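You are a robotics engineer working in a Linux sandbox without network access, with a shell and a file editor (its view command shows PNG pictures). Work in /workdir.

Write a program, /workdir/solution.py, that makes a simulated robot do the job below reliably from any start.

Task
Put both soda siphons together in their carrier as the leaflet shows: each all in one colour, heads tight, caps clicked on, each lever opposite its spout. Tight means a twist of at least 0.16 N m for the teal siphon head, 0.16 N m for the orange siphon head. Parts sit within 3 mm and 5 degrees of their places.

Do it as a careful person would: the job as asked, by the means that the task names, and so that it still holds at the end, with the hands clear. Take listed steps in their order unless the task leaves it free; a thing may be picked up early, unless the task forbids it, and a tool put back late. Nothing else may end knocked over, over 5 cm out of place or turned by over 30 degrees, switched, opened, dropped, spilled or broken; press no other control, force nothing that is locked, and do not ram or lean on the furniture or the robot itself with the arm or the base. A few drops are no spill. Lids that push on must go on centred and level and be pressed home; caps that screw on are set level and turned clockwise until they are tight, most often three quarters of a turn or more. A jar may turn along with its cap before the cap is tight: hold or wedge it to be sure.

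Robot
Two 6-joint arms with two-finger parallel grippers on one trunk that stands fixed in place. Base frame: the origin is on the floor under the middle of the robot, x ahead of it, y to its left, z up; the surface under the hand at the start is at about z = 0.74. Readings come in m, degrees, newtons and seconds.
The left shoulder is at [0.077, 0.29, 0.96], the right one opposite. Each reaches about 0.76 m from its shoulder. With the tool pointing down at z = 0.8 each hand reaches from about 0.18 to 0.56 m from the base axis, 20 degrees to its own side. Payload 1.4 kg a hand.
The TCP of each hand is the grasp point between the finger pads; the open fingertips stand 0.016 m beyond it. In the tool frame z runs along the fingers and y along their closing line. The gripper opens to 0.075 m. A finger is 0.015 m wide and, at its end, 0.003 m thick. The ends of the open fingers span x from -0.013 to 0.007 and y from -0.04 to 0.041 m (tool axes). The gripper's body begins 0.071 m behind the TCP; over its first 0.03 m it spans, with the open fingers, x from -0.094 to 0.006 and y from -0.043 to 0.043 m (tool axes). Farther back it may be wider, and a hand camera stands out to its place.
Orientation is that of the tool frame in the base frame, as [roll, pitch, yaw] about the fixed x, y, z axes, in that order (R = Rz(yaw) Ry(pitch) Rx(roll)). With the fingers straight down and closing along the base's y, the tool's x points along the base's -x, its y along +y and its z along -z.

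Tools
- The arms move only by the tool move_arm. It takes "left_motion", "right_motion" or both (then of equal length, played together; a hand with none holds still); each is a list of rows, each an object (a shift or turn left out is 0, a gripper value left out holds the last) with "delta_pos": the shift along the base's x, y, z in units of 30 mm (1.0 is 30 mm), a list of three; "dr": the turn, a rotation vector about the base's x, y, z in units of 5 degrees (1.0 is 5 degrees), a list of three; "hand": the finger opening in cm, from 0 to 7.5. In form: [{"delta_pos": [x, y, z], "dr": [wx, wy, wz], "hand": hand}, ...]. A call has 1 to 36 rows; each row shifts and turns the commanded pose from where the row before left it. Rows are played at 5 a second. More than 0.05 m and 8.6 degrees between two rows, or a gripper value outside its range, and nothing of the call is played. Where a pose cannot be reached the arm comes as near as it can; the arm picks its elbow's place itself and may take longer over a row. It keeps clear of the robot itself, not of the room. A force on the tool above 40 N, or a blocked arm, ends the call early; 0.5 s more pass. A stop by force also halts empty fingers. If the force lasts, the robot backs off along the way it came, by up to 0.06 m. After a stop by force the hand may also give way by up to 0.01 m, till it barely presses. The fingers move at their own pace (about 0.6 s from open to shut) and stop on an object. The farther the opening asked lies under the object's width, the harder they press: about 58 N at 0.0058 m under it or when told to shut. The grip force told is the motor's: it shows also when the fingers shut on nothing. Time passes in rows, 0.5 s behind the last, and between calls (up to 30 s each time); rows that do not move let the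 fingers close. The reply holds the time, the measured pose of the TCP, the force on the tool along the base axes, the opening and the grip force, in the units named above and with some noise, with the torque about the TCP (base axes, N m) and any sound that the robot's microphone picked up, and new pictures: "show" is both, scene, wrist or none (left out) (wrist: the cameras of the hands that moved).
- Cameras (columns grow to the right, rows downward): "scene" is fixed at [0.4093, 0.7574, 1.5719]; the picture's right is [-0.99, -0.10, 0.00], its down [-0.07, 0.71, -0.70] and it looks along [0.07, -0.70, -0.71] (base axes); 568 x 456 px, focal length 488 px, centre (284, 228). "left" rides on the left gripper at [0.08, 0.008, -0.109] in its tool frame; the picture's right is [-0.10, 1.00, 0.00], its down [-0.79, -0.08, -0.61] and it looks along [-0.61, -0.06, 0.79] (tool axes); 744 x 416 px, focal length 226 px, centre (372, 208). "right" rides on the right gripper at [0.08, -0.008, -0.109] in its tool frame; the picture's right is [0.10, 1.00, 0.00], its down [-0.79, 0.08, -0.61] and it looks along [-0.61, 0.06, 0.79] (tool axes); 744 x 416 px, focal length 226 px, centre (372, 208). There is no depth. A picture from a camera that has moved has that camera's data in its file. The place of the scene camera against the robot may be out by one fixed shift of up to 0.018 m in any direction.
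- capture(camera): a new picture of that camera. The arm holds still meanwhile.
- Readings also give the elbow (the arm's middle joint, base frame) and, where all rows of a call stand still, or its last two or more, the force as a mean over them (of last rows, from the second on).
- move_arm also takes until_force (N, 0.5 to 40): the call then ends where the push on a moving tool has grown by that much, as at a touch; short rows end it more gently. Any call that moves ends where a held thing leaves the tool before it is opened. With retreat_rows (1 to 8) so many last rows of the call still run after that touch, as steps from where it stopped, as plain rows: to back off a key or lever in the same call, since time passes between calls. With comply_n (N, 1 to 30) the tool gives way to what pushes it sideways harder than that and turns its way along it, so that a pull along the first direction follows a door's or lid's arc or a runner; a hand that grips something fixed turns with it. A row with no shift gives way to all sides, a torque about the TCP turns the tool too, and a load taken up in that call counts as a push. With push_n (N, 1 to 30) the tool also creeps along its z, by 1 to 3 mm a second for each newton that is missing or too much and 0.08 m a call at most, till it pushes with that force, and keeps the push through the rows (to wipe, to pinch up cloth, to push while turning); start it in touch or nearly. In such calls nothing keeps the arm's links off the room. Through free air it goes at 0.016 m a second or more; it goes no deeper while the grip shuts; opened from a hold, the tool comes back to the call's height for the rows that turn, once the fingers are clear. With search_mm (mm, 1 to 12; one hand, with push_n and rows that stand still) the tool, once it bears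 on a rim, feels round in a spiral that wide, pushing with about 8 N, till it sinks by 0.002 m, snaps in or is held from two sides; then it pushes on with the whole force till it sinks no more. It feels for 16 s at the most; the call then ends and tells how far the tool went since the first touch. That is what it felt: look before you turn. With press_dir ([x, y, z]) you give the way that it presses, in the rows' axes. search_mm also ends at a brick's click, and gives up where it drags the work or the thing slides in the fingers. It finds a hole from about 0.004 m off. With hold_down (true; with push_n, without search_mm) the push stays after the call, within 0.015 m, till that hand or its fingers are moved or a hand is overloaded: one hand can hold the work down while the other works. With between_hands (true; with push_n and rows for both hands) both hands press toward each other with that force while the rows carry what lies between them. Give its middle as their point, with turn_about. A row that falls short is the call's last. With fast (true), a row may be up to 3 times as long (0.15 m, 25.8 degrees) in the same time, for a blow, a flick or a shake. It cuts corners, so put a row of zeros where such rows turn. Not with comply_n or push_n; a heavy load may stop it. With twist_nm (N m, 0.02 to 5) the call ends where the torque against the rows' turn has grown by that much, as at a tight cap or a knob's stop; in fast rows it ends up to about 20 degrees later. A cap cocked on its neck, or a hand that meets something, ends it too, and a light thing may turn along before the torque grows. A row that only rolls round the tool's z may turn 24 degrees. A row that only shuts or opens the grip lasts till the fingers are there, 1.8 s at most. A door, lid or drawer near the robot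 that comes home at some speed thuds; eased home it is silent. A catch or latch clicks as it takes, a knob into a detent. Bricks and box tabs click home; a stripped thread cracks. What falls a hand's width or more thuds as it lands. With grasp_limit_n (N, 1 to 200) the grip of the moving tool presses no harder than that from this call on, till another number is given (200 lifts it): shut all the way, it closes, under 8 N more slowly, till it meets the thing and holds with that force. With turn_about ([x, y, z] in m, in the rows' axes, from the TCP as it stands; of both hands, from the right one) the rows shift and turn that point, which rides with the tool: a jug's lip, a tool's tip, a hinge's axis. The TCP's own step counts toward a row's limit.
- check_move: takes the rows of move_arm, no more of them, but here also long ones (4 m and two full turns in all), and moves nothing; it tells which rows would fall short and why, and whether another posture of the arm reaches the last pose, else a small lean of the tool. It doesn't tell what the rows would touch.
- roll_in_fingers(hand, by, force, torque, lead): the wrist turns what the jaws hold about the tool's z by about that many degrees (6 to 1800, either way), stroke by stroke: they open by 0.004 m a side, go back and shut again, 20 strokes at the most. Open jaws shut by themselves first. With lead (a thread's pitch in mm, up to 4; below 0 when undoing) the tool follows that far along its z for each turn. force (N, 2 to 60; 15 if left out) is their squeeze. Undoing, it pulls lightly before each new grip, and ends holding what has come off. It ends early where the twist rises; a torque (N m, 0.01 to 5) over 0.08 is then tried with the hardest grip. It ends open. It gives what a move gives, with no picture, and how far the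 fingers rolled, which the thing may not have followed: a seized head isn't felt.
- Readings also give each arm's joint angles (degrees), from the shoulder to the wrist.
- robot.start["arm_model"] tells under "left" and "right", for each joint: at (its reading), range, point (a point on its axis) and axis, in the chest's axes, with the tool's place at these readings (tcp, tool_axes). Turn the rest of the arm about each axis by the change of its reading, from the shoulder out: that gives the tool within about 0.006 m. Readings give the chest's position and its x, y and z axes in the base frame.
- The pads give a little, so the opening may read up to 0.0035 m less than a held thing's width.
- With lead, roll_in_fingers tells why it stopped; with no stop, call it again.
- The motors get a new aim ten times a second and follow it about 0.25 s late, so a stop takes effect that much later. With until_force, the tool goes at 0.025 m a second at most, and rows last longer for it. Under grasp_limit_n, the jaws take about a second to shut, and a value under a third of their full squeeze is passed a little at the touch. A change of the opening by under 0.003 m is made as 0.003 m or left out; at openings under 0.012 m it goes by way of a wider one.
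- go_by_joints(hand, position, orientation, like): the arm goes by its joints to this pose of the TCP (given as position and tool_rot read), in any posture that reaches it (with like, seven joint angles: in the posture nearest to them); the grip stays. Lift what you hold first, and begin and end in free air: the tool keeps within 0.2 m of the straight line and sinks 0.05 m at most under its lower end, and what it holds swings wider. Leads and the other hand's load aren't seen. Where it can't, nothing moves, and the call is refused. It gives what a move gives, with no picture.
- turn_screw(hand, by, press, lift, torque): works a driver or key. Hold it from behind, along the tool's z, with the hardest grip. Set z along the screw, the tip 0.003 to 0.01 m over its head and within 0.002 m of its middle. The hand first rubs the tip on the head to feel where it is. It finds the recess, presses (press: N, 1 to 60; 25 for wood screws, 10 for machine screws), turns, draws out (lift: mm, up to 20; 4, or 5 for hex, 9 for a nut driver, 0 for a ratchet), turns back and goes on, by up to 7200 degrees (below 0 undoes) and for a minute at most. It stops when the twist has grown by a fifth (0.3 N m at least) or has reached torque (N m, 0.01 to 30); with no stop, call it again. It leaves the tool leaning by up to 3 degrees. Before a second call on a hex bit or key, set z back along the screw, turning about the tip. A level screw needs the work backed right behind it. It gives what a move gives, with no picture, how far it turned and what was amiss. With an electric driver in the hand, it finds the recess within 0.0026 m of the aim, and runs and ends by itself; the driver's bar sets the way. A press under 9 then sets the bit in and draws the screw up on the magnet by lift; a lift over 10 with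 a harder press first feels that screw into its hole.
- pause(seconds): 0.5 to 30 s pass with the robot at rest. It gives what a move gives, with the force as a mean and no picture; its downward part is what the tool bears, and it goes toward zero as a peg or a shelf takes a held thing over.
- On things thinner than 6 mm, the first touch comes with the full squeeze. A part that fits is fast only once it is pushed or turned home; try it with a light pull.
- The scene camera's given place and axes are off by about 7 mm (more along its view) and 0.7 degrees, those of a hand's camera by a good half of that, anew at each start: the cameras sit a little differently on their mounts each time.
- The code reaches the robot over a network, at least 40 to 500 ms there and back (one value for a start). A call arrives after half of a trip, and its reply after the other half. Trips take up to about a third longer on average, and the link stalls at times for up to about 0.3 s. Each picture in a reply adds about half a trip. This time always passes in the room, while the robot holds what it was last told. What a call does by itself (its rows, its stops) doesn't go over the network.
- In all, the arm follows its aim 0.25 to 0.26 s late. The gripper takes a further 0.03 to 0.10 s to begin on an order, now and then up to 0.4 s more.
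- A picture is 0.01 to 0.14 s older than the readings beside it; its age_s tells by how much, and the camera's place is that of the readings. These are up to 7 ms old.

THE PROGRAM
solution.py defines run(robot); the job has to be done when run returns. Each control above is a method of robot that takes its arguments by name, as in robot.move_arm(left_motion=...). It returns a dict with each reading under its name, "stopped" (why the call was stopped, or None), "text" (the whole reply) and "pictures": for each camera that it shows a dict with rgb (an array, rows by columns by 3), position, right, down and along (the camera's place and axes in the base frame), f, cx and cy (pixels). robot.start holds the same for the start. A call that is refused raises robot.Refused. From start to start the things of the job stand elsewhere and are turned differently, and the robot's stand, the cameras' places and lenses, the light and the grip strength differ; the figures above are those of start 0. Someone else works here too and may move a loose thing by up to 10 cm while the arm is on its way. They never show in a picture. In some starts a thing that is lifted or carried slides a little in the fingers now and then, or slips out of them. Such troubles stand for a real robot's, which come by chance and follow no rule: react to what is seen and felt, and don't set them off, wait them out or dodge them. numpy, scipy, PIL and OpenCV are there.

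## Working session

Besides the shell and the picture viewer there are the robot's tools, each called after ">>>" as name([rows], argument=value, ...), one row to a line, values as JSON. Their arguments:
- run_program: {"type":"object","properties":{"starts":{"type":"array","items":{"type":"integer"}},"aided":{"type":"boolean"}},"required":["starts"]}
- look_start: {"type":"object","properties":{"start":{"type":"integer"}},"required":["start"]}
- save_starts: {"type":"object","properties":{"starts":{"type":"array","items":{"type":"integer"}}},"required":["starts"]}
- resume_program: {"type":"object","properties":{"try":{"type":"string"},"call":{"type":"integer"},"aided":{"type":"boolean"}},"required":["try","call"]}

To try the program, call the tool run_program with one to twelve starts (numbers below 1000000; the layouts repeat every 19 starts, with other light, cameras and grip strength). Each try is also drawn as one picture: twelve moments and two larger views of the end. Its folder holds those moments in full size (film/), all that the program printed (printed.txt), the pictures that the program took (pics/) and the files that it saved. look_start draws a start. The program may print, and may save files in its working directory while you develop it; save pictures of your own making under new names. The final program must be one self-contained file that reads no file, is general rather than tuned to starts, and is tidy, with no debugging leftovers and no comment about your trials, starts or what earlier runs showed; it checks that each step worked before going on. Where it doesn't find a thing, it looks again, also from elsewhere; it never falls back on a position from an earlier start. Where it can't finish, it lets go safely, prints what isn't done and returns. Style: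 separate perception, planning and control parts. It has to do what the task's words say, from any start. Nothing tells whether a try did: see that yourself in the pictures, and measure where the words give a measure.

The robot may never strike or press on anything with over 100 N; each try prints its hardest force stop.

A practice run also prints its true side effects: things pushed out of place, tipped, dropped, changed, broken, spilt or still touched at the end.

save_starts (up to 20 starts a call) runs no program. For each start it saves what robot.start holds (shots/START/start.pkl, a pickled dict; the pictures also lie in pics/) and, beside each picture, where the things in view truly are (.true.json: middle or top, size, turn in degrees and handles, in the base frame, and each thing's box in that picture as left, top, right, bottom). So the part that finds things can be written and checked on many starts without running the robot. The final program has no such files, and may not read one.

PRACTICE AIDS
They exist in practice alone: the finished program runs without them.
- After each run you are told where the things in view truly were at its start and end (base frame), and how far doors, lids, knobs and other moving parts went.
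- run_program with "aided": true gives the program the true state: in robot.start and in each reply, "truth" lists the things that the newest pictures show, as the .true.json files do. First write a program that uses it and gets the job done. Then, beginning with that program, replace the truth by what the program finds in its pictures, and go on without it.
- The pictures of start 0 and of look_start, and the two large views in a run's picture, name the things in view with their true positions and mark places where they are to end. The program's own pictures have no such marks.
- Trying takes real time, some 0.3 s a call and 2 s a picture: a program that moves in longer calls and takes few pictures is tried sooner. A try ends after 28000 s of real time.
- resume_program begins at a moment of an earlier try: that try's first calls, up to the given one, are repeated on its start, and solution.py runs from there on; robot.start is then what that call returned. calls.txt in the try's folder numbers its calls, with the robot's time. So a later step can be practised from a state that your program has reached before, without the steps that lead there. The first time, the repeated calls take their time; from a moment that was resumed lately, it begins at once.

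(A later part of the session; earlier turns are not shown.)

>>> run_program(starts=[223,242,261,280,299,318,337,356,212,222,227,217], aided=true)

```text
start 223: the program ran to its end; ended at 270 s after 154 calls; force stops 3, the hardest at 40 N; side effects: none; picture: runs/035_start223/film.png
truly, at the start (base frame, m): teal siphon bottle middle [0.387, 0.267, 0.817], turned -144.0 degrees; rubber neck seal middle [0.512, 0.048, 0.747], turned -26.0 degrees; dip tube middle [0.515, -0.305, 0.819], turned -77.0 degrees; brass valve pin middle [0.395, -0.373, 0.756], turned -103.0 degrees; orange siphon bottle middle [0.703, 0.208, 0.817], turned -178.0 degrees; rubber neck seal middle [0.352, 0.084, 0.747], turned 3.0 degrees; dip tube middle [0.529, -0.368, 0.819], turned -77.0 degrees; brass valve pin middle [0.449, -0.056, 0.756], turned 130.0 degrees; teal siphon head middle [0.417, -0.607, 0.756], turned -110.0 degrees; teal lever cap middle [0.474, -0.223, 0.754], turned -171.0 degrees; orange siphon head middle [0.318, -0.309, 0.756], turned -139.0 degrees; orange lever cap middle [0.761, -0.51, 0.754], turned -36.0 degrees; tube stand middle [0.522, -0.336, 0.769], turned -77.0 degrees; siphon carrier middle [0.6, -0.13, 0.762], turned -90.0 degrees
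truly, at the end (base frame, m): teal siphon bottle middle [0.387, 0.267, 0.817], turned -144.0 degrees; rubber neck seal middle [0.512, 0.048, 0.747], turned -26.0 degrees; dip tube middle [0.515, -0.305, 0.819], turned -77.0 degrees; brass valve pin middle [0.395, -0.373, 0.756], turned -103.0 degrees; orange siphon bottle middle [0.703, 0.208, 0.817], turned -178.0 degrees; dip tube middle [0.309, -0.5, 0.746], turned -119.0 degrees; brass valve pin middle [0.449, -0.056, 0.756], turned 130.0 degrees; teal siphon head middle [0.417, -0.607, 0.756], turned -110.0 degrees; teal lever cap middle [0.474, -0.223, 0.754], turned -171.0 degrees; orange siphon head middle [0.318, -0.309, 0.756], turned -139.0 degrees; orange lever cap middle [0.68, -0.487, 0.754], turned -23.0 degrees; tube stand middle [0.522, -0.336, 0.769], turned -77.0 degrees; purple flavour sign middle [0.315, 0.755, 0.766], turned -90.0 degrees
Setback: stopped in row 4 (right hand): the force on the tool passed its limit at 40 N (the readings are from after the stop); the commanded pose is now the measured one
Setback: stopped in row 2 (right hand): the force on the tool passed its limit at 40 N (the readings are from after the stop); the commanded pose is now the measured one
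Setback: stopped in row 2 (right hand): the force on the tool passed its limit at 40 N (the readings are from after the stop); the commanded pose is now the measured one
tube_up: 154 calls, 270 s, real 427 s, cpu 39 s, 360 MB

start 242: the program ran to its end; ended at 254 s after 132 calls; force stops 0; side effects: none; picture: runs/035_start242/film.png
truly, at the start (base frame, m): teal siphon bottle middle [0.387, 0.267, 0.817], turned -144.0 degrees; rubber neck seal middle [0.512, 0.048, 0.747], turned -26.0 degrees; dip tube middle [0.516, -0.305, 0.819], turned -77.0 degrees; brass valve pin middle [0.396, -0.373, 0.756], turned -103.0 degrees; orange siphon bottle middle [0.703, 0.208, 0.817], turned -178.0 degrees; rubber neck seal middle [0.352, 0.084, 0.747], turned 3.0 degrees; dip tube middle [0.53, -0.367, 0.819], turned -77.0 degrees; brass valve pin middle [0.449, -0.055, 0.756], turned 131.0 degrees; teal siphon head middle [0.418, -0.607, 0.756], turned -110.0 degrees; teal lever cap middle [0.474, -0.223, 0.754], turned -170.0 degrees; orange siphon head middle [0.318, -0.309, 0.756], turned -139.0 degrees; orange lever cap middle [0.761, -0.509, 0.754], turned -36.0 degrees; tube stand middle [0.522, -0.336, 0.769], turned -77.0 degrees; purple flavour sign middle [0.315, 0.755, 0.766], turned -90.0 degrees; red flavour sign middle [0.265, 0.755, 0.766], turned -90.0 degrees; siphon carrier middle [0.6, -0.13, 0.762], turned -90.0 degrees
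truly, at the end (base frame, m): teal siphon bottle middle [0.387, 0.267, 0.817], turned -144.0 degrees; rubber neck seal middle [0.512, 0.048, 0.747], turned -26.0 degrees; dip tube middle [0.515, -0.305, 0.819], turned -78.0 degrees; brass valve pin middle [0.396, -0.373, 0.756], turned -103.0 degrees; orange siphon bottle middle [0.703, 0.208, 0.817], turned -178.0 degrees; rubber neck seal middle [0.352, 0.084, 0.747], turned 3.0 degrees; dip tube middle [0.302, -0.148, 0.746], turned -59.0 degrees; brass valve pin middle [0.449, -0.055, 0.756], turned 131.0 degrees; teal lever cap middle [0.474, -0.223, 0.754], turned -170.0 degrees; orange siphon head middle [0.318, -0.309, 0.756], turned -139.0 degrees; orange lever cap middle [0.531, 0.215, 0.754], turned -2.0 degrees; siphon carrier middle [0.6, -0.13, 0.762], turned -90.0 degrees; tube stand middle [0.522, -0.336, 0.769], turned -78.0 degrees; purple flavour sign middle [0.315, 0.755, 0.766], turned -90.0 degrees
tube_up: 132 calls, 254 s, real 397 s, cpu 39 s, 364 MB

start 261: the program ran to its end; ended at 224 s after 104 calls; force stops 0; side effects: none; picture: runs/035_start261/film.png
truly, at the start (base frame, m): teal siphon bottle middle [0.387, 0.267, 0.817], turned -144.0 degrees; rubber neck seal middle [0.512, 0.048, 0.747], turned -26.0 degrees; dip tube middle [0.515, -0.305, 0.819], turned -77.0 degrees; brass valve pin middle [0.395, -0.373, 0.756], turned -103.0 degrees; orange siphon bottle middle [0.703, 0.208, 0.817], turned -178.0 degrees; rubber neck seal middle [0.352, 0.084, 0.747], turned 3.0 degrees; dip tube middle [0.529, -0.368, 0.819], turned -77.0 degrees; brass valve pin middle [0.449, -0.056, 0.756], turned 130.0 degrees; teal siphon head middle [0.417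, -0.607, 0.756], turned -110.0 degrees; teal lever cap middle [0.474, -0.223, 0.754], turned -171.0 degrees; orange siphon head middle [0.318, -0.309, 0.756], turned -139.0 degrees; orange lever cap middle [0.761, -0.51, 0.754], turned -36.0 degrees; tube stand middle [0.522, -0.336, 0.769], turned -77.0 degrees; siphon carrier middle [0.6, -0.13, 0.762], turned -90.0 degrees
truly, at the end (base frame, m): teal siphon bottle middle [0.387, 0.267, 0.817], turned -144.0 degrees; rubber neck seal middle [0.512, 0.048, 0.747], turned -26.0 degrees; brass valve pin middle [0.395, -0.373, 0.756], turned -103.0 degrees; orange siphon bottle middle [0.703, 0.208, 0.817], turned -178.0 degrees; rubber neck seal middle [0.352, 0.084, 0.747], turned 3.0 degrees; dip tube middle [0.303, -0.075, 0.746], turned -29.0 degrees; brass valve pin middle [0.449, -0.056, 0.756], turned 130.0 degrees; teal siphon head middle [0.417, -0.607, 0.756], turned -110.0 degrees; orange siphon head middle [0.318, -0.309, 0.756], turned -139.0 degrees; siphon carrier middle [0.6, -0.13, 0.762], turned -90.0 degrees; tube stand middle [0.522, -0.336, 0.769], turned -78.0 degrees; purple flavour sign middle [0.315, 0.755, 0.766], turned -90.0 degrees
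Setback: the orange cap isn't where it was
tube_up: 104 calls, 223 s, real 349 s, cpu 40 s, 360 MB

start 280: the program ran to its end; ended at 258 s after 136 calls; force stops 2, the hardest at 40 N; side effects: none; picture: runs/035_start280/film.png
truly, at the start (base frame, m): teal siphon bottle middle [0.387, 0.267, 0.817], turned -144.0 degrees; rubber neck seal middle [0.512, 0.048, 0.747], turned -26.0 degrees; dip tube middle [0.515, -0.305, 0.819], turned -77.0 degrees; brass valve pin middle [0.395, -0.373, 0.756], turned -103.0 degrees; orange siphon bottle middle [0.703, 0.208, 0.817], turned -178.0 degrees; rubber neck seal middle [0.352, 0.084, 0.747], turned 3.0 degrees; dip tube middle [0.529, -0.368, 0.819], turned -77.0 degrees; brass valve pin middle [0.449, -0.056, 0.756], turned 130.0 degrees; teal siphon head middle [0.417, -0.607, 0.756], turned -110.0 degrees; teal lever cap middle [0.474, -0.223, 0.754], turned -171.0 degrees; orange siphon head middle [0.318, -0.309, 0.756], turned -139.0 degrees; orange lever cap middle [0.761, -0.51, 0.754], turned -36.0 degrees; tube stand middle [0.522, -0.336, 0.769], turned -77.0 degrees; siphon carrier middle [0.6, -0.13, 0.762], turned -90.0 degrees
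truly, at the end (base frame, m): teal siphon bottle middle [0.387, 0.267, 0.817], turned -144.0 degrees; rubber neck seal middle [0.512, 0.048, 0.747], turned -26.0 degrees; dip tube middle [0.515, -0.305, 0.819], turned -77.0 degrees; brass valve pin middle [0.395, -0.373, 0.756], turned -103.0 degrees; orange siphon bottle middle [0.703, 0.208, 0.817], turned -178.0 degrees; rubber neck seal middle [0.352, 0.084, 0.747], turned 3.0 degrees; dip tube middle [0.371, -0.143, 0.746], turned -59.0 degrees; brass valve pin middle [0.449, -0.056, 0.756], turned 130.0 degrees; teal siphon head middle [0.417, -0.607, 0.756], turned -110.0 degrees; teal lever cap middle [0.474, -0.223, 0.754], turned -171.0 degrees; orange siphon head middle [0.318, -0.309, 0.756], turned -139.0 degrees; siphon carrier middle [0.6, -0.13, 0.762], turned -90.0 degrees; tube stand middle [0.522, -0.336, 0.769], turned -77.0 degrees; soda siphon leaflet middle [0.82, -0.126, 0.873], turned -82.0 degrees; purple flavour sign middle [0.315, 0.755, 0.766], turned -90.0 degrees
Setback: stopped in row 2 (right hand): the force on the tool passed its limit at 40 N (the readings are from after the stop); the commanded pose is now the measured one
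Setback: stopped in row 2 (right hand): the force on the tool passed its limit at 40 N (the readings are from after the stop); the commanded pose is now the measured one
tube_up: 136 calls, 258 s, real 401 s, cpu 37 s, 368 MB

start 299: the program ran to its end; ended at 218 s after 118 calls; force stops 0; side effects: none; picture: runs/035_start299/film.png
truly, at the start (base frame, m): teal siphon bottle middle [0.387, 0.267, 0.817], turned -144.0 degrees; rubber neck seal middle [0.512, 0.048, 0.747], turned -26.0 degrees; dip tube middle [0.515, -0.305, 0.819], turned -77.0 degrees; brass valve pin middle [0.395, -0.373, 0.756], turned -103.0 degrees; orange siphon bottle middle [0.703, 0.208, 0.817], turned -178.0 degrees; rubber neck seal middle [0.352, 0.084, 0.747], turned 3.0 degrees; dip tube middle [0.529, -0.368, 0.819], turned -77.0 degrees; brass valve pin middle [0.449, -0.056, 0.756], turned 130.0 degrees; teal siphon head middle [0.417, -0.607, 0.756], turned -110.0 degrees; teal lever cap middle [0.474, -0.223, 0.754], turned -171.0 degrees; orange siphon head middle [0.318, -0.309, 0.756], turned -139.0 degrees; orange lever cap middle [0.761, -0.51, 0.754], turned -36.0 degrees; tube stand middle [0.522, -0.336, 0.769], turned -77.0 degrees; siphon carrier middle [0.6, -0.13, 0.762], turned -90.0 degrees
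truly, at the end (base frame, m): teal siphon bottle middle [0.387, 0.267, 0.817], turned -144.0 degrees; rubber neck seal middle [0.512, 0.048, 0.747], turned -26.0 degrees; dip tube middle [0.515, -0.305, 0.819], turned -77.0 degrees; brass valve pin middle [0.395, -0.373, 0.756], turned -103.0 degrees; orange siphon bottle middle [0.703, 0.208, 0.817], turned -178.0 degrees; rubber neck seal middle [0.352, 0.084, 0.747], turned 3.0 degrees; dip tube middle [0.299, -0.079, 0.746], turned -29.0 degrees; brass valve pin middle [0.449, -0.056, 0.756], turned 130.0 degrees; teal siphon head middle [0.417, -0.607, 0.756], turned -110.0 degrees; teal lever cap middle [0.474, -0.223, 0.754], turned -171.0 degrees; orange siphon head middle [0.318, -0.309, 0.756], turned -139.0 degrees; orange lever cap middle [0.527, 0.208, 0.754], turned -28.0 degrees; siphon carrier middle [0.6, -0.13, 0.762], turned -90.0 degrees; tube stand middle [0.523, -0.336, 0.769], turned -77.0 degrees; purple flavour sign middle [0.315, 0.755, 0.766], turned -90.0 degrees
tube_up: 118 calls, 218 s, real 372 s, cpu 38 s, 363 MB

start 318: the program ran to its end; ended at 235 s after 130 calls; force stops 0; side effects: none; picture: runs/035_start318/film.png
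truly, at the start (base frame, m): teal siphon bottle middle [0.387, 0.267, 0.817], turned -144.0 degrees; rubber neck seal middle [0.512, 0.048, 0.747], turned -26.0 degrees; dip tube middle [0.515, -0.305, 0.819], turned -77.0 degrees; brass valve pin middle [0.395, -0.373, 0.756], turned -103.0 degrees; orange siphon bottle middle [0.703, 0.208, 0.817], turned -178.0 degrees; rubber neck seal middle [0.352, 0.084, 0.747], turned 3.0 degrees; dip tube middle [0.529, -0.368, 0.819], turned -77.0 degrees; brass valve pin middle [0.449, -0.056, 0.756], turned 130.0 degrees; teal siphon head middle [0.417, -0.607, 0.756], turned -110.0 degrees; teal lever cap middle [0.474, -0.223, 0.754], turned -171.0 degrees; orange siphon head middle [0.318, -0.309, 0.756], turned -139.0 degrees; orange lever cap middle [0.761, -0.51, 0.754], turned -36.0 degrees; tube stand middle [0.522, -0.336, 0.769], turned -77.0 degrees; siphon carrier middle [0.6, -0.13, 0.762], turned -90.0 degrees
truly, at the end (base frame, m): teal siphon bottle middle [0.387, 0.267, 0.817], turned -144.0 degrees; rubber neck seal middle [0.512, 0.048, 0.747], turned -26.0 degrees; dip tube middle [0.515, -0.305, 0.819], turned -78.0 degrees; orange siphon bottle middle [0.703, 0.208, 0.817], turned -178.0 degrees; rubber neck seal middle [0.352, 0.084, 0.747], turned 3.0 degrees; dip tube middle [0.302, -0.074, 0.746], turned -29.0 degrees; brass valve pin middle [0.449, -0.056, 0.756], turned 130.0 degrees; teal siphon head middle [0.417, -0.607, 0.756], turned -110.0 degrees; orange siphon head middle [0.318, -0.309, 0.756], turned -139.0 degrees; siphon carrier middle [0.6, -0.13, 0.762], turned -90.0 degrees; tube stand middle [0.522, -0.336, 0.769], turned -78.0 degrees; purple flavour sign middle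 [0.315, 0.755, 0.766], turned -90.0 degrees
tube_up: 130 calls, 234 s, real 385 s, cpu 36 s, 365 MB

start 337: the program ran to its end; ended at 212 s after 114 calls; force stops 0; side effects: none; picture: runs/035_start337/film.png
truly, at the start (base frame, m): teal siphon bottle middle [0.387, 0.267, 0.817], turned -144.0 degrees; rubber neck seal middle [0.512, 0.048, 0.747], turned -26.0 degrees; brass valve pin middle [0.395, -0.373, 0.756], turned -103.0 degrees; orange siphon bottle middle [0.703, 0.208, 0.817], turned -178.0 degrees; rubber neck seal middle [0.352, 0.084, 0.747], turned 3.0 degrees; dip tube middle [0.529, -0.368, 0.819], turned -77.0 degrees; brass valve pin middle [0.449, -0.056, 0.756], turned 130.0 degrees; teal siphon head middle [0.417, -0.607, 0.756], turned -110.0 degrees; orange siphon head middle [0.318, -0.309, 0.756], turned -139.0 degrees; orange lever cap middle [0.761, -0.51, 0.754], turned -36.0 degrees; siphon carrier middle [0.6, -0.13, 0.762], turned -90.0 degrees; tube stand middle [0.522, -0.336, 0.769], turned -77.0 degrees
truly, at the end (base frame, m): teal siphon bottle middle [0.387, 0.267, 0.817], turned -144.0 degrees; rubber neck seal middle [0.512, 0.048, 0.747], turned -26.0 degrees; dip tube middle [0.515, -0.305, 0.819], turned -77.0 degrees; brass valve pin middle [0.395, -0.373, 0.756], turned -103.0 degrees; orange siphon bottle middle [0.703, 0.208, 0.817], turned -178.0 degrees; rubber neck seal middle [0.352, 0.084, 0.747], turned 3.0 degrees; dip tube middle [0.313, -0.485, 0.746], turned -119.0 degrees; brass valve pin middle [0.449, -0.056, 0.756], turned 130.0 degrees; teal siphon head middle [0.417, -0.607, 0.756], turned -110.0 degrees; teal lever cap middle [0.474, -0.223, 0.754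], turned -171.0 degrees; orange siphon head middle [0.318, -0.309, 0.756], turned -139.0 degrees; orange lever cap middle [0.537, 0.201, 0.754], turned -29.0 degrees; tube stand middle [0.522, -0.336, 0.769], turned -77.0 degrees; purple flavour sign middle [0.315, 0.755, 0.766], turned -90.0 degrees; siphon carrier middle [0.6, -0.13, 0.762], turned -90.0 degrees
tube_up: 114 calls, 212 s, real 338 s, cpu 36 s, 363 MB

start 356: the program ran to its end; ended at 317 s after 147 calls; force stops 0; side effects: none; picture: runs/035_start356/film.png
truly, at the start (base frame, m): teal siphon bottle middle [0.387, 0.267, 0.817], turned -144.0 degrees; rubber neck seal middle [0.512, 0.048, 0.747], turned -26.0 degrees; dip tube middle [0.515, -0.305, 0.819], turned -77.0 degrees; brass valve pin middle [0.395, -0.373, 0.756], turned -103.0 degrees; orange siphon bottle middle [0.703, 0.208, 0.817], turned -178.0 degrees; rubber neck seal middle [0.352, 0.084, 0.747], turned 3.0 degrees; dip tube middle [0.529, -0.368, 0.819], turned -77.0 degrees; brass valve pin middle [0.449, -0.056, 0.756], turned 130.0 degrees; teal siphon head middle [0.417, -0.607, 0.756], turned -110.0 degrees; teal lever cap middle [0.474, -0.223, 0.754], turned -171.0 degrees; orange siphon head middle [0.318, -0.309, 0.756], turned -139.0 degrees; orange lever cap middle [0.761, -0.51, 0.754], turned -36.0 degrees; tube stand middle [0.522, -0.336, 0.769], turned -77.0 degrees; siphon carrier middle [0.6, -0.13, 0.762], turned -90.0 degrees
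truly, at the end (base frame, m): teal siphon bottle middle [0.387, 0.267, 0.817], turned -144.0 degrees; rubber neck seal middle [0.512, 0.048, 0.747], turned -26.0 degrees; dip tube middle [0.515, -0.305, 0.819], turned -77.0 degrees; brass valve pin middle [0.395, -0.373, 0.756], turned -103.0 degrees; orange siphon bottle middle [0.703, 0.208, 0.817], turned -178.0 degrees; rubber neck seal middle [0.352, 0.084, 0.747], turned 3.0 degrees; dip tube middle [0.299, -0.082, 0.746], turned -29.0 degrees; brass valve pin middle [0.449, -0.056, 0.756], turned 130.0 degrees; teal siphon head middle [0.417, -0.607, 0.756], turned -110.0 degrees; teal lever cap middle [0.474, -0.223, 0.754], turned -171.0 degrees; orange siphon head middle [0.318, -0.309, 0.756], turned -139.0 degrees; orange lever cap middle [0.533, 0.205, 0.754], turned -37.0 degrees; siphon carrier middle [0.6, -0.13, 0.762], turned -90.0 degrees; tube stand middle [0.522, -0.336, 0.769], turned -77.0 degrees; red flavour sign middle [0.265, 0.755, 0.766], turned -90.0 degrees
tube_up: 147 calls, 316 s, real 458 s, cpu 38 s, 362 MB

start 212: the program ran to its end; ended at 218 s after 113 calls; force stops 0; side effects: none; picture: runs/035_start212/film.png
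truly, at the start (base frame, m): teal siphon bottle middle [0.405, 0.448, 0.817], turned 5.0 degrees; rubber neck seal middle [0.539, 0.252, 0.747], turned -95.0 degrees; dip tube middle [0.504, -0.126, 0.819], turned -89.0 degrees; brass valve pin middle [0.434, 0.305, 0.756], turned 40.0 degrees; orange siphon bottle middle [0.377, 0.141, 0.817], turned -118.0 degrees; rubber neck seal middle [0.654, -0.139, 0.747], turned -45.0 degrees; dip tube middle [0.505, -0.19, 0.819], turned -89.0 degrees; brass valve pin middle [0.479, -0.062, 0.756], turned 176.0 degrees; teal siphon head middle [0.601, -0.28, 0.756], turned 86.0 degrees; teal lever cap middle [0.442, 0.022, 0.754], turned -153.0 degrees; orange siphon head middle [0.778, -0.176, 0.756], turned 141.0 degrees; orange lever cap middle [0.475, -0.296, 0.754], turned 141.0 degrees; tube stand middle [0.505, -0.158, 0.769], turned -89.0 degrees; siphon carrier middle [0.6, 0.07, 0.762], turned -90.0 degrees
truly, at the end (base frame, m): teal siphon bottle middle [0.405, 0.448, 0.817], turned 5.0 degrees; rubber neck seal middle [0.539, 0.252, 0.747], turned -95.0 degrees; dip tube middle [0.504, -0.126, 0.819], turned -89.0 degrees; brass valve pin middle [0.434, 0.305, 0.756], turned 40.0 degrees; orange siphon bottle middle [0.377, 0.141, 0.817], turned -118.0 degrees; rubber neck seal middle [0.654, -0.139, 0.747], turned -45.0 degrees; dip tube middle [0.307, -0.293, 0.746], turned -150.0 degrees; brass valve pin middle [0.479, -0.062, 0.756], turned 176.0 degrees; teal siphon head middle [0.601, -0.28, 0.756], turned 86.0 degrees; teal lever cap middle [0.442, 0.022, 0.754], turned -153.0 degrees; orange siphon head middle [0.721, -0.152, 0.756], turned 95.0 degrees; orange lever cap middle [0.475, -0.296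, 0.754], turned 141.0 degrees; tube stand middle [0.505, -0.158, 0.769], turned -89.0 degrees
tube_up: 113 calls, 217 s, real 336 s, cpu 35 s, 350 MB

start 222: the program ran to its end; ended at 185 s after 94 calls; force stops 0; side effects: none; picture: runs/035_start222/film.png
truly, at the start (base frame, m): teal siphon bottle middle [0.422, 0.27, 0.817], turned 77.0 degrees; rubber neck seal middle [0.539, -0.194, 0.747], turned -140.0 degrees; dip tube middle [0.466, -0.19, 0.819], turned -91.0 degrees; brass valve pin middle [0.336, -0.239, 0.756], turned 97.0 degrees; orange siphon bottle middle [0.725, 0.2, 0.817], turned 157.0 degrees; rubber neck seal middle [0.525, 0.371, 0.747], turned 99.0 degrees; dip tube middle [0.465, -0.254, 0.819], turned -91.0 degrees; brass valve pin middle [0.392, -0.232, 0.756], turned 42.0 degrees; teal siphon head middle [0.478, -0.386, 0.756], turned -28.0 degrees; teal lever cap middle [0.653, -0.302, 0.754], turned -82.0 degrees; orange siphon head middle [0.735, -0.195, 0.756], turned -101.0 degrees; orange lever cap middle [0.626, -0.386, 0.754], turned 87.0 degrees; tube stand middle [0.466, -0.222, 0.769], turned -91.0 degrees; siphon carrier middle [0.6, -0.03, 0.762], turned -90.0 degrees
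truly, at the end (base frame, m): teal siphon bottle middle [0.422, 0.27, 0.817], turned 77.0 degrees; rubber neck seal middle [0.539, -0.194, 0.747], turned -140.0 degrees; dip tube middle [0.299, -0.394, 0.746], turned -91.0 degrees; brass valve pin middle [0.336, -0.239, 0.756], turned 97.0 degrees; orange siphon bottle middle [0.725, 0.2, 0.817], turned 157.0 degrees; rubber neck seal middle [0.525, 0.371, 0.747], turned 99.0 degrees; dip tube middle [0.465, -0.254, 0.819], turned -91.0 degrees; brass valve pin middle [0.392, -0.232, 0.756], turned 42.0 degrees; teal siphon head middle [0.478, -0.386, 0.756], turned -28.0 degrees; teal lever cap middle [0.653, -0.302, 0.754], turned -82.0 degrees; orange siphon head middle [0.669, -0.231, 0.755], turned -86.0 degrees; orange lever cap middle [0.626, -0.386, 0.754], turned 87.0 degrees; tube stand middle [0.466, -0.222, 0.769], turned -91.0 degrees; siphon carrier middle [0.6, -0.03, 0.762], turned -90.0 degrees
tube_up: 94 calls, 185 s, real 291 s, cpu 34 s, 342 MB

start 227: the program ran to its end; ended at 610 s after 342 calls; force stops 0; side effects: none; picture: runs/035_start227/film.png
truly, at the start (base frame, m): teal siphon bottle middle [0.451, 0.198, 0.817], turned -126.0 degrees; rubber neck seal middle [0.49, -0.149, 0.747], turned 1.0 degrees; dip tube middle [0.435, -0.211, 0.819], turned -81.0 degrees; brass valve pin middle [0.713, -0.127, 0.756], turned -14.0 degrees; orange siphon bottle middle [0.629, 0.088, 0.817], turned 65.0 degrees; rubber neck seal middle [0.391, 0.042, 0.747], turned 147.0 degrees; dip tube middle [0.445, -0.274, 0.819], turned -81.0 degrees; brass valve pin middle [0.575, -0.342, 0.756], turned 118.0 degrees; teal siphon head middle [0.625, -0.51, 0.756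], turned -178.0 degrees; teal lever cap middle [0.421, -0.101, 0.754], turned 31.0 degrees; orange siphon head middle [0.44, -0.447, 0.756], turned -9.0 degrees; orange lever cap middle [0.542, -0.662, 0.754], turned -179.0 degrees; tube stand middle [0.44, -0.243, 0.769], turned -81.0 degrees; siphon carrier middle [0.6, -0.13, 0.762], turned -90.0 degrees
truly, at the end (base frame, m): teal siphon bottle middle [0.451, 0.198, 0.817], turned -126.0 degrees; rubber neck seal middle [0.49, -0.149, 0.747], turned 1.0 degrees; dip tube middle [0.295, -0.225, 0.747], turned -150.0 degrees; brass valve pin middle [0.297, -0.026, 0.747], turned -25.0 degrees; orange siphon bottle middle [0.629, 0.088, 0.817], turned 65.0 degrees; rubber neck seal middle [0.391, 0.042, 0.747], turned 147.0 degrees; dip tube middle [0.294, -0.398, 0.747], turned -151.0 degrees; brass valve pin middle [0.575, -0.342, 0.756], turned 118.0 degrees; teal siphon head middle [0.625, -0.51, 0.756], turned -178.0 degrees; teal lever cap middle [0.421, -0.101, 0.754], turned 31.0 degrees; orange siphon head middle [0.44, -0.447, 0.756], turned -9.0 degrees; orange lever cap middle [0.542, -0.662, 0.754], turned -179.0 degrees; tube stand middle [0.441, -0.243, 0.769], turned -81.0 degrees; siphon carrier middle [0.6, -0.13, 0.762], turned -90.0 degrees
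Setback: no hand can get at the brass pin
tube_up: 342 calls, 610 s, real 990 s, cpu 96 s, 380 MB

start 217: the program ran to its end; ended at 199 s after 109 calls; force stops 0; side effects: none; picture: runs/035_start217/film.png
truly, at the start (base frame, m): teal siphon bottle middle [0.444, 0.383, 0.817], turned -128.0 degrees; rubber neck seal middle [0.431, 0.067, 0.747], turned 159.0 degrees; dip tube middle [0.492, -0.031, 0.819], turned -84.0 degrees; brass valve pin middle [0.505, 0.022, 0.756], turned 135.0 degrees; orange siphon bottle middle [0.428, 0.239, 0.817], turned -142.0 degrees; rubber neck seal middle [0.636, 0.414, 0.747], turned -61.0 degrees; dip tube middle [0.498, -0.095, 0.819], turned -84.0 degrees; brass valve pin middle [0.427, 0.114, 0.756], turned -59.0 degrees; teal siphon head middle [0.485, -0.205, 0.756], turned 117.0 degrees; teal lever cap middle [0.576, -0.34, 0.754], turned -112.0 degrees; orange siphon head middle [0.635, -0.007, 0.756], turned -180.0 degrees; orange lever cap middle [0.646, -0.131, 0.754], turned 66.0 degrees; tube stand middle [0.495, -0.063, 0.769], turned -84.0 degrees; siphon carrier middle [0.6, 0.17, 0.762], turned -90.0 degrees
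truly, at the end (base frame, m): teal siphon bottle middle [0.444, 0.383, 0.817], turned -128.0 degrees; rubber neck seal middle [0.431, 0.067, 0.747], turned 159.0 degrees; dip tube middle [0.492, -0.031, 0.819], turned -84.0 degrees; brass valve pin middle [0.505, 0.022, 0.756], turned 135.0 degrees; orange siphon bottle middle [0.428, 0.239, 0.817], turned -142.0 degrees; rubber neck seal middle [0.636, 0.414, 0.747], turned -61.0 degrees; dip tube middle [0.318, -0.247, 0.746], turned -92.0 degrees; brass valve pin middle [0.427, 0.114, 0.756], turned -59.0 degrees; teal siphon head middle [0.485, -0.205, 0.756], turned 117.0 degrees; teal lever cap middle [0.576, -0.34, 0.754], turned -112.0 degrees; orange siphon head middle [0.635, -0.007, 0.756], turned -180.0 degrees; orange lever cap middle [0.573, -0.137, 0.754], turned 30.0 degrees; tube stand middle [0.495, -0.063, 0.769], turned -84.0 degrees
tube_up: 109 calls, 199 s, real 326 s, cpu 44 s, 376 MB
```

```bash
cd /workdir && grep -H "raked to\| rake " runs/035_*/log.txt | cut -c1-170; grep -v "look \|find \|trial" runs/035_start223/log.txt | sed -n '/clear_the_way/,$p' | cut -c1-200 | head -120
```

```text
runs/035_start212/log.txt:  26   53.6   rake orange head at [ 0.78 -0.18  0.76] [-0.75  0.61 -0.27]
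runs/035_start212/log.txt:  58  123.5   raked to [ 0.72 -0.15  0.76] [0.99 0.11 0.01]
runs/035_start217/log.txt:  24   46.6   rake orange cap at [ 0.65 -0.13  0.75] [ 0.93 -0.38  0.  ]
runs/035_start217/log.txt:  57  107.1   raked to [ 0.58 -0.13  0.75] [0. 0. 1.]
runs/035_start222/log.txt:  26   52.5   rake orange head at [ 0.74 -0.2   0.76] [-0.18 -0.95 -0.26]
runs/035_start222/log.txt:  57  117.1   raked to [ 0.67 -0.24  0.76] [-0.77 -0.58 -0.27]
runs/035_start223/log.txt:  26   48.9     rake orange cap at [ 0.76 -0.51  0.75] [-0.74 -0.67  0.  ]
runs/035_start223/log.txt:  56  113.5     raked to [ 0.67 -0.49  0.75] [ 0. -0. -1.]
runs/035_start227/log.txt:  26   54.0   rake brass pin at [ 0.72 -0.12  0.76] [1. 0. 0.]
runs/035_start227/log.txt:  58  122.0   raked to [ 0.73 -0.14  0.75] [ 0.3  -0.95  0.09]
runs/035_start227/log.txt:  80  157.5     rake brass pin at [ 0.73 -0.14  0.75] [ 0.04 -0.08 -1.  ]
runs/035_start227/log.txt: 127  236.4     raked to [ 0.74 -0.18  0.75] [ 0.67 -0.74  0.07]
runs/035_start227/log.txt: 127  236.4     rake brass pin at [ 0.74 -0.18  0.75] [ 0.05 -0.05 -1.  ]
runs/035_start227/log.txt: 143  262.1     raked to [ 0.72 -0.19  0.75] [ 0.34 -0.94  0.07]
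runs/035_start227/log.txt: 143  262.1     rake brass pin at [ 0.72 -0.19  0.75] [ 0.04 -0.06 -1.  ]
runs/035_start227/log.txt: 162  291.1     raked to [ 0.68 -0.2   0.75] [ 0.12 -0.99  0.09]
runs/035_start227/log.txt: 176  321.5     rake brass pin at [ 0.69 -0.19  0.75] [-0.02 -0.08 -1.  ]
runs/035_start227/log.txt: 215  389.2     raked to [ 0.68 -0.2   0.75] [ 0.14 -0.99  0.08]
runs/035_start227/log.txt: 215  389.2     rake brass pin at [ 0.68 -0.2   0.75] [ 0.02 -0.08 -1.  ]
runs/035_start227/log.txt: 238  425.4     raked to [ 0.69 -0.2   0.75] [-0.03 -1.    0.09]
runs/035_start227/log.txt: 238  425.4     rake brass pin at [ 0.69 -0.2   0.75] [-0.02 -0.08 -1.  ]
runs/035_start227/log.txt: 255  453.0     raked to [ 0.71 -0.24  0.75] [ 0.68 -0.73  0.08]
runs/035_start242/log.txt:  26   53.4     rake orange cap at [ 0.76 -0.51  0.75] [-0.58 -0.81  0.  ]
runs/035_start242/log.txt:  57  124.3     raked to [ 0.69 -0.5   0.75] [ 0. -0. -1.]
runs/035_start261/log.txt:  26   56.5     rake orange cap at [ 0.76 -0.51  0.75] [-0.56 -0.83  0.  ]
runs/035_start261/log.txt:  59  135.5     raked to [ 0.69 -0.48  0.75] [ 0.71  0.7  -0.  ]
runs/035_start280/log.txt:  26   52.9     rake orange cap at [ 0.77 -0.52  0.75] [-0.57 -0.82  0.  ]
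runs/035_start280/log.txt:  61  130.4     raked to [ 0.71 -0.49  0.75] [0. 0. 1.]
runs/035_start299/log.txt:  26   49.1     rake orange cap at [ 0.76 -0.51  0.75] [-0.58 -0.81  0.  ]
runs/035_start299/log.txt:  59  118.4     raked to [ 0.69 -0.48  0.75] [0. 0. 1.]
runs/035_start318/log.txt:  26   50.4     rake orange cap at [ 0.76 -0.52  0.75] [-0.75 -0.67  0.  ]
runs/035_start318/log.txt:  58  120.1     raked to [ 0.69 -0.49  0.75] [0. 0. 1.]
runs/035_start337/log.txt:  26   50.3     rake orange cap at [ 0.75 -0.53  0.75] [-0.79 -0.61  0.  ]
runs/035_start337/log.txt:  55  114.2     raked to [ 0.68 -0.5   0.75] [0. 0. 1.]
runs/035_start356/log.txt:  26   58.0     rake orange cap at [ 0.76 -0.5   0.75] [-0.57 -0.82  0.  ]
runs/035_start356/log.txt:  75  165.3     raked to [ 0.69 -0.48  0.75] [0. 0. 1.]
  26   48.9 STEP clear_the_way
  26   48.9   take_anyhow orange cap
  26   48.9     rake orange cap at [ 0.76 -0.51  0.75] [-0.74 -0.67  0.  ]
  26   48.9       take white tube right lean 68 at [ 0.53 -0.37  0.75] q [-11.  17. 137. -43.   8.  -1.]
  29   77.8         run right 15 rows miss [-0.1  0.1  0.1  0.3 -0.1 -0.2] [-1.2 -0.6 -2.6  0.2  0.5 -0.2]
  31   79.3         trim 1 calls [ 5.6  0.6  5.6 -0.5 -1.0 -0.3] -> [-0.6  1.1  0.7 -0.3  0.2 -0.3] True
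  32   81.9         run right 7 rows miss [-0.1  0.3 -0.3  0.4  0.1  0. ] [ 0.4 -0.1 -1.6  0.1  0.3  0.1]
  34   83.1         trim 1 calls [-1.6  0.9 -2.1  0.2  0.2  0.5] -> [-0.5  0.1 -0.2 -0.1 -0.4  0.4] True
  35   85.4         fingers (0, 20) 16.4
  36   88.2         run right 8 rows miss [-0.   0.4 -0.1  0.6 -0.1  0. ] [-0.9 -0.2 -4.4  0.1  0.8 -0.1]
  40   97.0       run right 27 rows miss [-0.1  0.7 -0.5  0.7 -0.2 -0.1] [-0.4 -1.2 -7.7  0.4  0.9 -0.3]
  43   99.2       run right 3 rows miss [-0.   0.5 -0.4  0.2  0.   0. ] [ 0.3 -0.3 -3.7  0.1  0.3  0.0]
  44  100.4       trim 2 calls [  6.5  -1.9 -20.7   0.0   0.0   0.0] -> [ 0.4  0.2  0.6 -0.0 -0.1  0.0] True
  50  104.6       trim 4 calls [ -0.3   0.5 -11.8   0.0   0.0   0.0] -> [ 0.3 -0.5 -0.6 -0.7 -0.6 -0.4] True
  51  109.8       run right 20 rows miss [ 0.4  0.6 -0.   0.1  0.  -0.4] [ 0.9  5.3 -6.6  0.6  0.5  0.4]
  52  111.3       run right 2 rows miss [-0.1 -0.1  0.2  0.3  0.1  0.1] [-1.4 -0.3 -1.9  0.1  0.4  0.0]
  53  113.5       run right 5 rows miss [-0.1  0.2  0.5 -0.1  0.1 -0.1] [-2.0 -0.2 -5.6  0.3  0.6 -0.0]
  53  113.5       search orange cap
  56  113.5     raked to [ 0.67 -0.49  0.75] [ 0. -0. -1.]
  56  113.5     put_aside 
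  56  113.5       set_down white tube right lean 68 at [ 0.35 -0.22  0.74] q [ 47.  55.  82.  55. -13.  37.]
  60  126.4         run right 36 rows miss [ 0.2  0.1 -0.2  0.5  0.   0.3] [-1.6  0.2  0.5 -0.3  0.4  0.5]
  62  128.8         run right 5 rows miss [ 0.1  0.1  0.2 -0.3  0.2  0.2] [-0.8  0.9 -1.5  0.2  0.2  0.3]
  75  140.6         trim 12 calls [ 1.0 -0.6 -4.9 -0.2 -0.2 -0.1] -> [-0.7 -2.0 -3.0 -0.4  0.2 -0.6] False
  76  141.6         fingers (0.0324,) 32.4
  77  143.8         run right 5 rows miss [ 0.1  0.5  0.2 -0.2 -0.2  0. ] [-0.9 -1.1 -3.1 -0.5  0.1  0.1]
  78  143.8     take orange cap right lean 128 at [ 0.67 -0.5   0.77] q [-26.  73.  48.  17.  37.  31.]
  82  155.3       run right 35 rows miss [-0.2  0.1 -0.2 -0.6 -0.1 -0.2] [ 1.3 -3.6  1.2 -0.2 -0.5 -0.4]
  86  158.9       trim 3 calls [ 3.6 -0.8 -0.1  0.4 -0.3  4.6] -> [ 2.0 -1.2  5.4  0.3  1.7  1.5] True
  87  160.9       run right 4 rows miss [ 0.  -0.  -0.3  0.3 -0.3 -0.1] [ 0.4 -0.4  1.3 -0.1  0.1 -0.2]
  89  162.6         TEXT ['stopped in row 4 (right hand): the force on the tool passed its limit at 40 N (the readings are from after the stop); the commanded pose is now the measured one']
  91  164.4       SETBACK stopped in row 4 (right hand): the force on the tool passed its limit at 40 N (the readings are from after the stop); the commanded pose is now the measured one
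  91  164.4 STEP clear_the_way
  91  164.4   recover 
  93  168.8     run right 6 rows miss [-0.   0.8  1.2 -0.1  0.   0. ] [ -5.9   2.8 -16.0   0.9   1.7   0.0]
  94  171.0     run right 4 rows miss [-0.1 -0.5  1.1  0.4  0.2  0.1] [-4.2  1.6 -1.7  0.6  0.8  0.1]
  95  172.9     run right 4 rows miss [ 0.1  0.1  0.3 -0.4 -0.3 -0.1] [-0.1  0.3 -2.5 -0.1  0.1 -0.1]
  96  175.3     run right 6 rows miss [ 0.1 -0.1  0.   0.  -0.3 -0.2] [ 0.4  0.8  0.6 -0.1  0.1 -0.1]
  97  175.3 TRUTH dip tube [0.515, -0.305, 0.819] yaw -77.0 tilt 0 [0.748, 0.89] {}
  97  175.3 TRUTH dip tube [0.357, -0.151, 0.746] yaw 2.0 tilt 88 [0.733, 0.76] {}
  97  175.3 TRUTH teal lever cap [0.474, -0.223, 0.754] yaw -171.0 tilt 0 [0.74, 0.767] {}
  97  175.3 TRUTH orange lever cap [0.68, -0.487, 0.754] yaw -23.0 tilt 0 [0.74, 0.767] {}
  97  175.3 TRUTH tube stand [0.522, -0.336, 0.769] yaw -77.0 tilt 0 [0.74, 0.798] {}
  97  175.3 STEP tube_up
  97  175.3   take white tube right lean 83 at [ 0.35 -0.22  0.74] q [43. 44. 98. 40. -3. 44.]
 100  185.7     run right 33 rows miss [ 0.   0.6 -0.6  0.5 -0.1  0.1] [ 0.2  0.1 -1.1 -0.4  0.3  0.1]
 101  185.7     trim 0 calls [-2.0 -1.5  1.4 -0.1 -0.2 -0.0] -> [-2.0 -1.5  1.4 -0.1 -0.2 -0.0] True
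 102  188.5     run right 7 rows miss [-0.1  0.1  0.1  0.   0.2  0.1] [-0.8 -0.5 -1.1  0.0  0.3  0.0]
 104  189.7     trim 1 calls [ 0.6  0.9 -3.9 -0.1 -0.3 -0.0] -> [ 0.8  0.2 -0.1 -0.0 -0.6 -0.2] True
 105  192.0     fingers (0, 20) 16.4
 106  194.8     run right 8 rows miss [-0.   0.4  0.1 -0.1 -0.2  0. ] [-0.4 -1.4 -2.8 -0.4  0.2 -0.0]
 110  202.2   run right 21 rows miss [ 0.1  0.2  0.1  0.2  0.  -0. ] [-0.3  0.7 -4.0 -0.1  0.6  0.1]
 112  202.2   TUBE [ 0.59 -0.19  1.  ] 1.3979875346947048
 112  202.2   TRUTH dip tube [0.515, -0.305, 0.819] yaw -77.0 tilt 0 [0.748, 0.89] {}
 112  202.2   TRUTH dip tube [0.596, -0.192, 1.002] yaw -60.0 tilt 2 [0.93, 1.073] {}
 112  202.2   TRUTH tube stand [0.522, -0.336, 0.769] yaw -77.0 tilt 0 [0.74, 0.798] {}
 112  202.2   put_aside 
 112  202.2     set_down white tube right lean 82 at [ 0.24 -0.46  0.74] q [-37.  54.  79.  51.  -0.   3.]
 115  211.2       run right 25 rows miss [ 0.1  0.3 -0.1  0.6 -0.2 -0. ] [-1.8  2.0 -0.8  0.3  0.7  0.1]
 117  213.3       run right 4 rows miss [ 0.2  0.3 -0.   0.  -0.2 -0. ] [-0.3  1.0 -1.6 -0.0  0.4  0.2]
 119  214.6         TEXT ['stopped in row 2 (right hand): the force on the tool passed its limit at 40 N (the readings are from after the stop); the commanded pose is now the measured one']
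 121  216.4       SETBACK stopped in row 2 (right hand): the force on the tool passed its limit at 40 N (the readings are from after the stop); the commanded pose is now the measured one
 121  216.4 STEP tube_up
 121  216.4   recover 
 123  220.7     run right 5 rows miss [ 0.   0.3  0.1 -0.1  0.  -0. ] [-0.2  0.6 -2.2  0.1  0.2  0.0]
 126  228.7   run right 25 rows miss [-0.1  0.2 -0.   0.3  0.1  0. ] [ 0.2 -0.2 -3.0 -0.1  0.5  0.1]
 128  228.7   TUBE [ 0.59 -0.19  1.  ] 0.930100490161164
 128  228.7   TRUTH dip tube [0.515, -0.305, 0.819] yaw -77.0 tilt 0 [0.748, 0.89] {}
 128  228.7   TRUTH dip tube [0.596, -0.195, 1.002] yaw -60.0 tilt 1 [0.931, 1.073] {}
 128  228.7   TRUTH tube stand [0.522, -0.336, 0.769] yaw -77.0 tilt 0 [0.74, 0.798] {}
 128  228.7   put_aside 
 128  228.7     set_down white tube right lean 82 at [ 0.24 -0.46  0.74] q [-37.  54.  79.  51.  -0.   3.]
 131  237.3       run right 25 rows miss [-0.   0.6 -0.7  0.6 -0.1  0.3] [-0.4 -0.4 -1.3  0.3  0.5  0.3]
 133  239.5       run right 4 rows miss [ 0.   0.1  0.2 -0.4 -0.1  0.3] [-0.3 -0.4 -1.8 -0.1 -0.0  0.3]
 135  240.8         TEXT ['stopped in row 2 (right hand): the force on the tool passed its limit at 40 N (the readings are from after the stop); the commanded pose is now the measured one']
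 137  242.6       SETBACK stopped in row 2 (right hand): the force on the tool passed its limit at 40 N (the readings are from after the stop); the commanded pose is now the measured one
 137  242.6 STEP tube_up
 137  242.6   recover 
 139  246.8     run right 5 rows miss [ 0.   0.1  0.3 -0.1  0.  -0.1] [-0.9  1.0 -1.6  0.2  0.2 -0.0]
 142  254.9   run right 25 rows miss [-0.   0.4 -0.2  0.7 -0.2  0.1] [ 0.7 -0.7 -4.5 -0.2  0.8 -0.2]
 144  254.9   TUBE [ 0.59 -0.19  1.  ] 1.5855680370404528
 144  254.9   TRUTH dip tube [0.515, -0.305, 0.819] yaw -77.0 tilt 0 [0.748, 0.89] {}
 144  254.9   TRUTH dip tube [0.595, -0.194, 1.0] yaw -60.0 tilt 2 [0.929, 1.072] {}
 144  254.9   TRUTH tube stand [0.522, -0.336, 0.769] yaw -77.0 tilt 0 [0.74, 0.798] {}
 144  254.9   put_aside 
 144  254.9     set_down white tube right lean 82 at [ 0.24 -0.46  0.74] q [-37.  54.  79.  51.  -0.   3.]
 147  263.4       run right 25 rows miss [-0.1  0.4 -0.6  0.6 -0.1  0.2] [-0.8 -0.3 -0.4  0.3  0.4  0.2]
 149  265.7       run right 5 rows miss [-0.   0.3 -0.3  0.2 -0.1  0.2] [-0.6 -0.4 -1.1  0.1  0.3  0.2]
 151  266.9       trim 1 calls [ 0.3  0.7 -4.8 -0.1 -0.3 -0.2] -> [ 0.5 -1.5  1.1 -0.3 -0.1 -0.1] True
 152  267.9       fingers (0.0324,) 32.4
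 153  270.0       run right 5 rows miss [ 0.1  0.5  0.  -0.3  0.1  0. ] [ 0.1  0.9 -3.6  0.2  0.2  0.1]
 154  270.0 END 08:18:17
```

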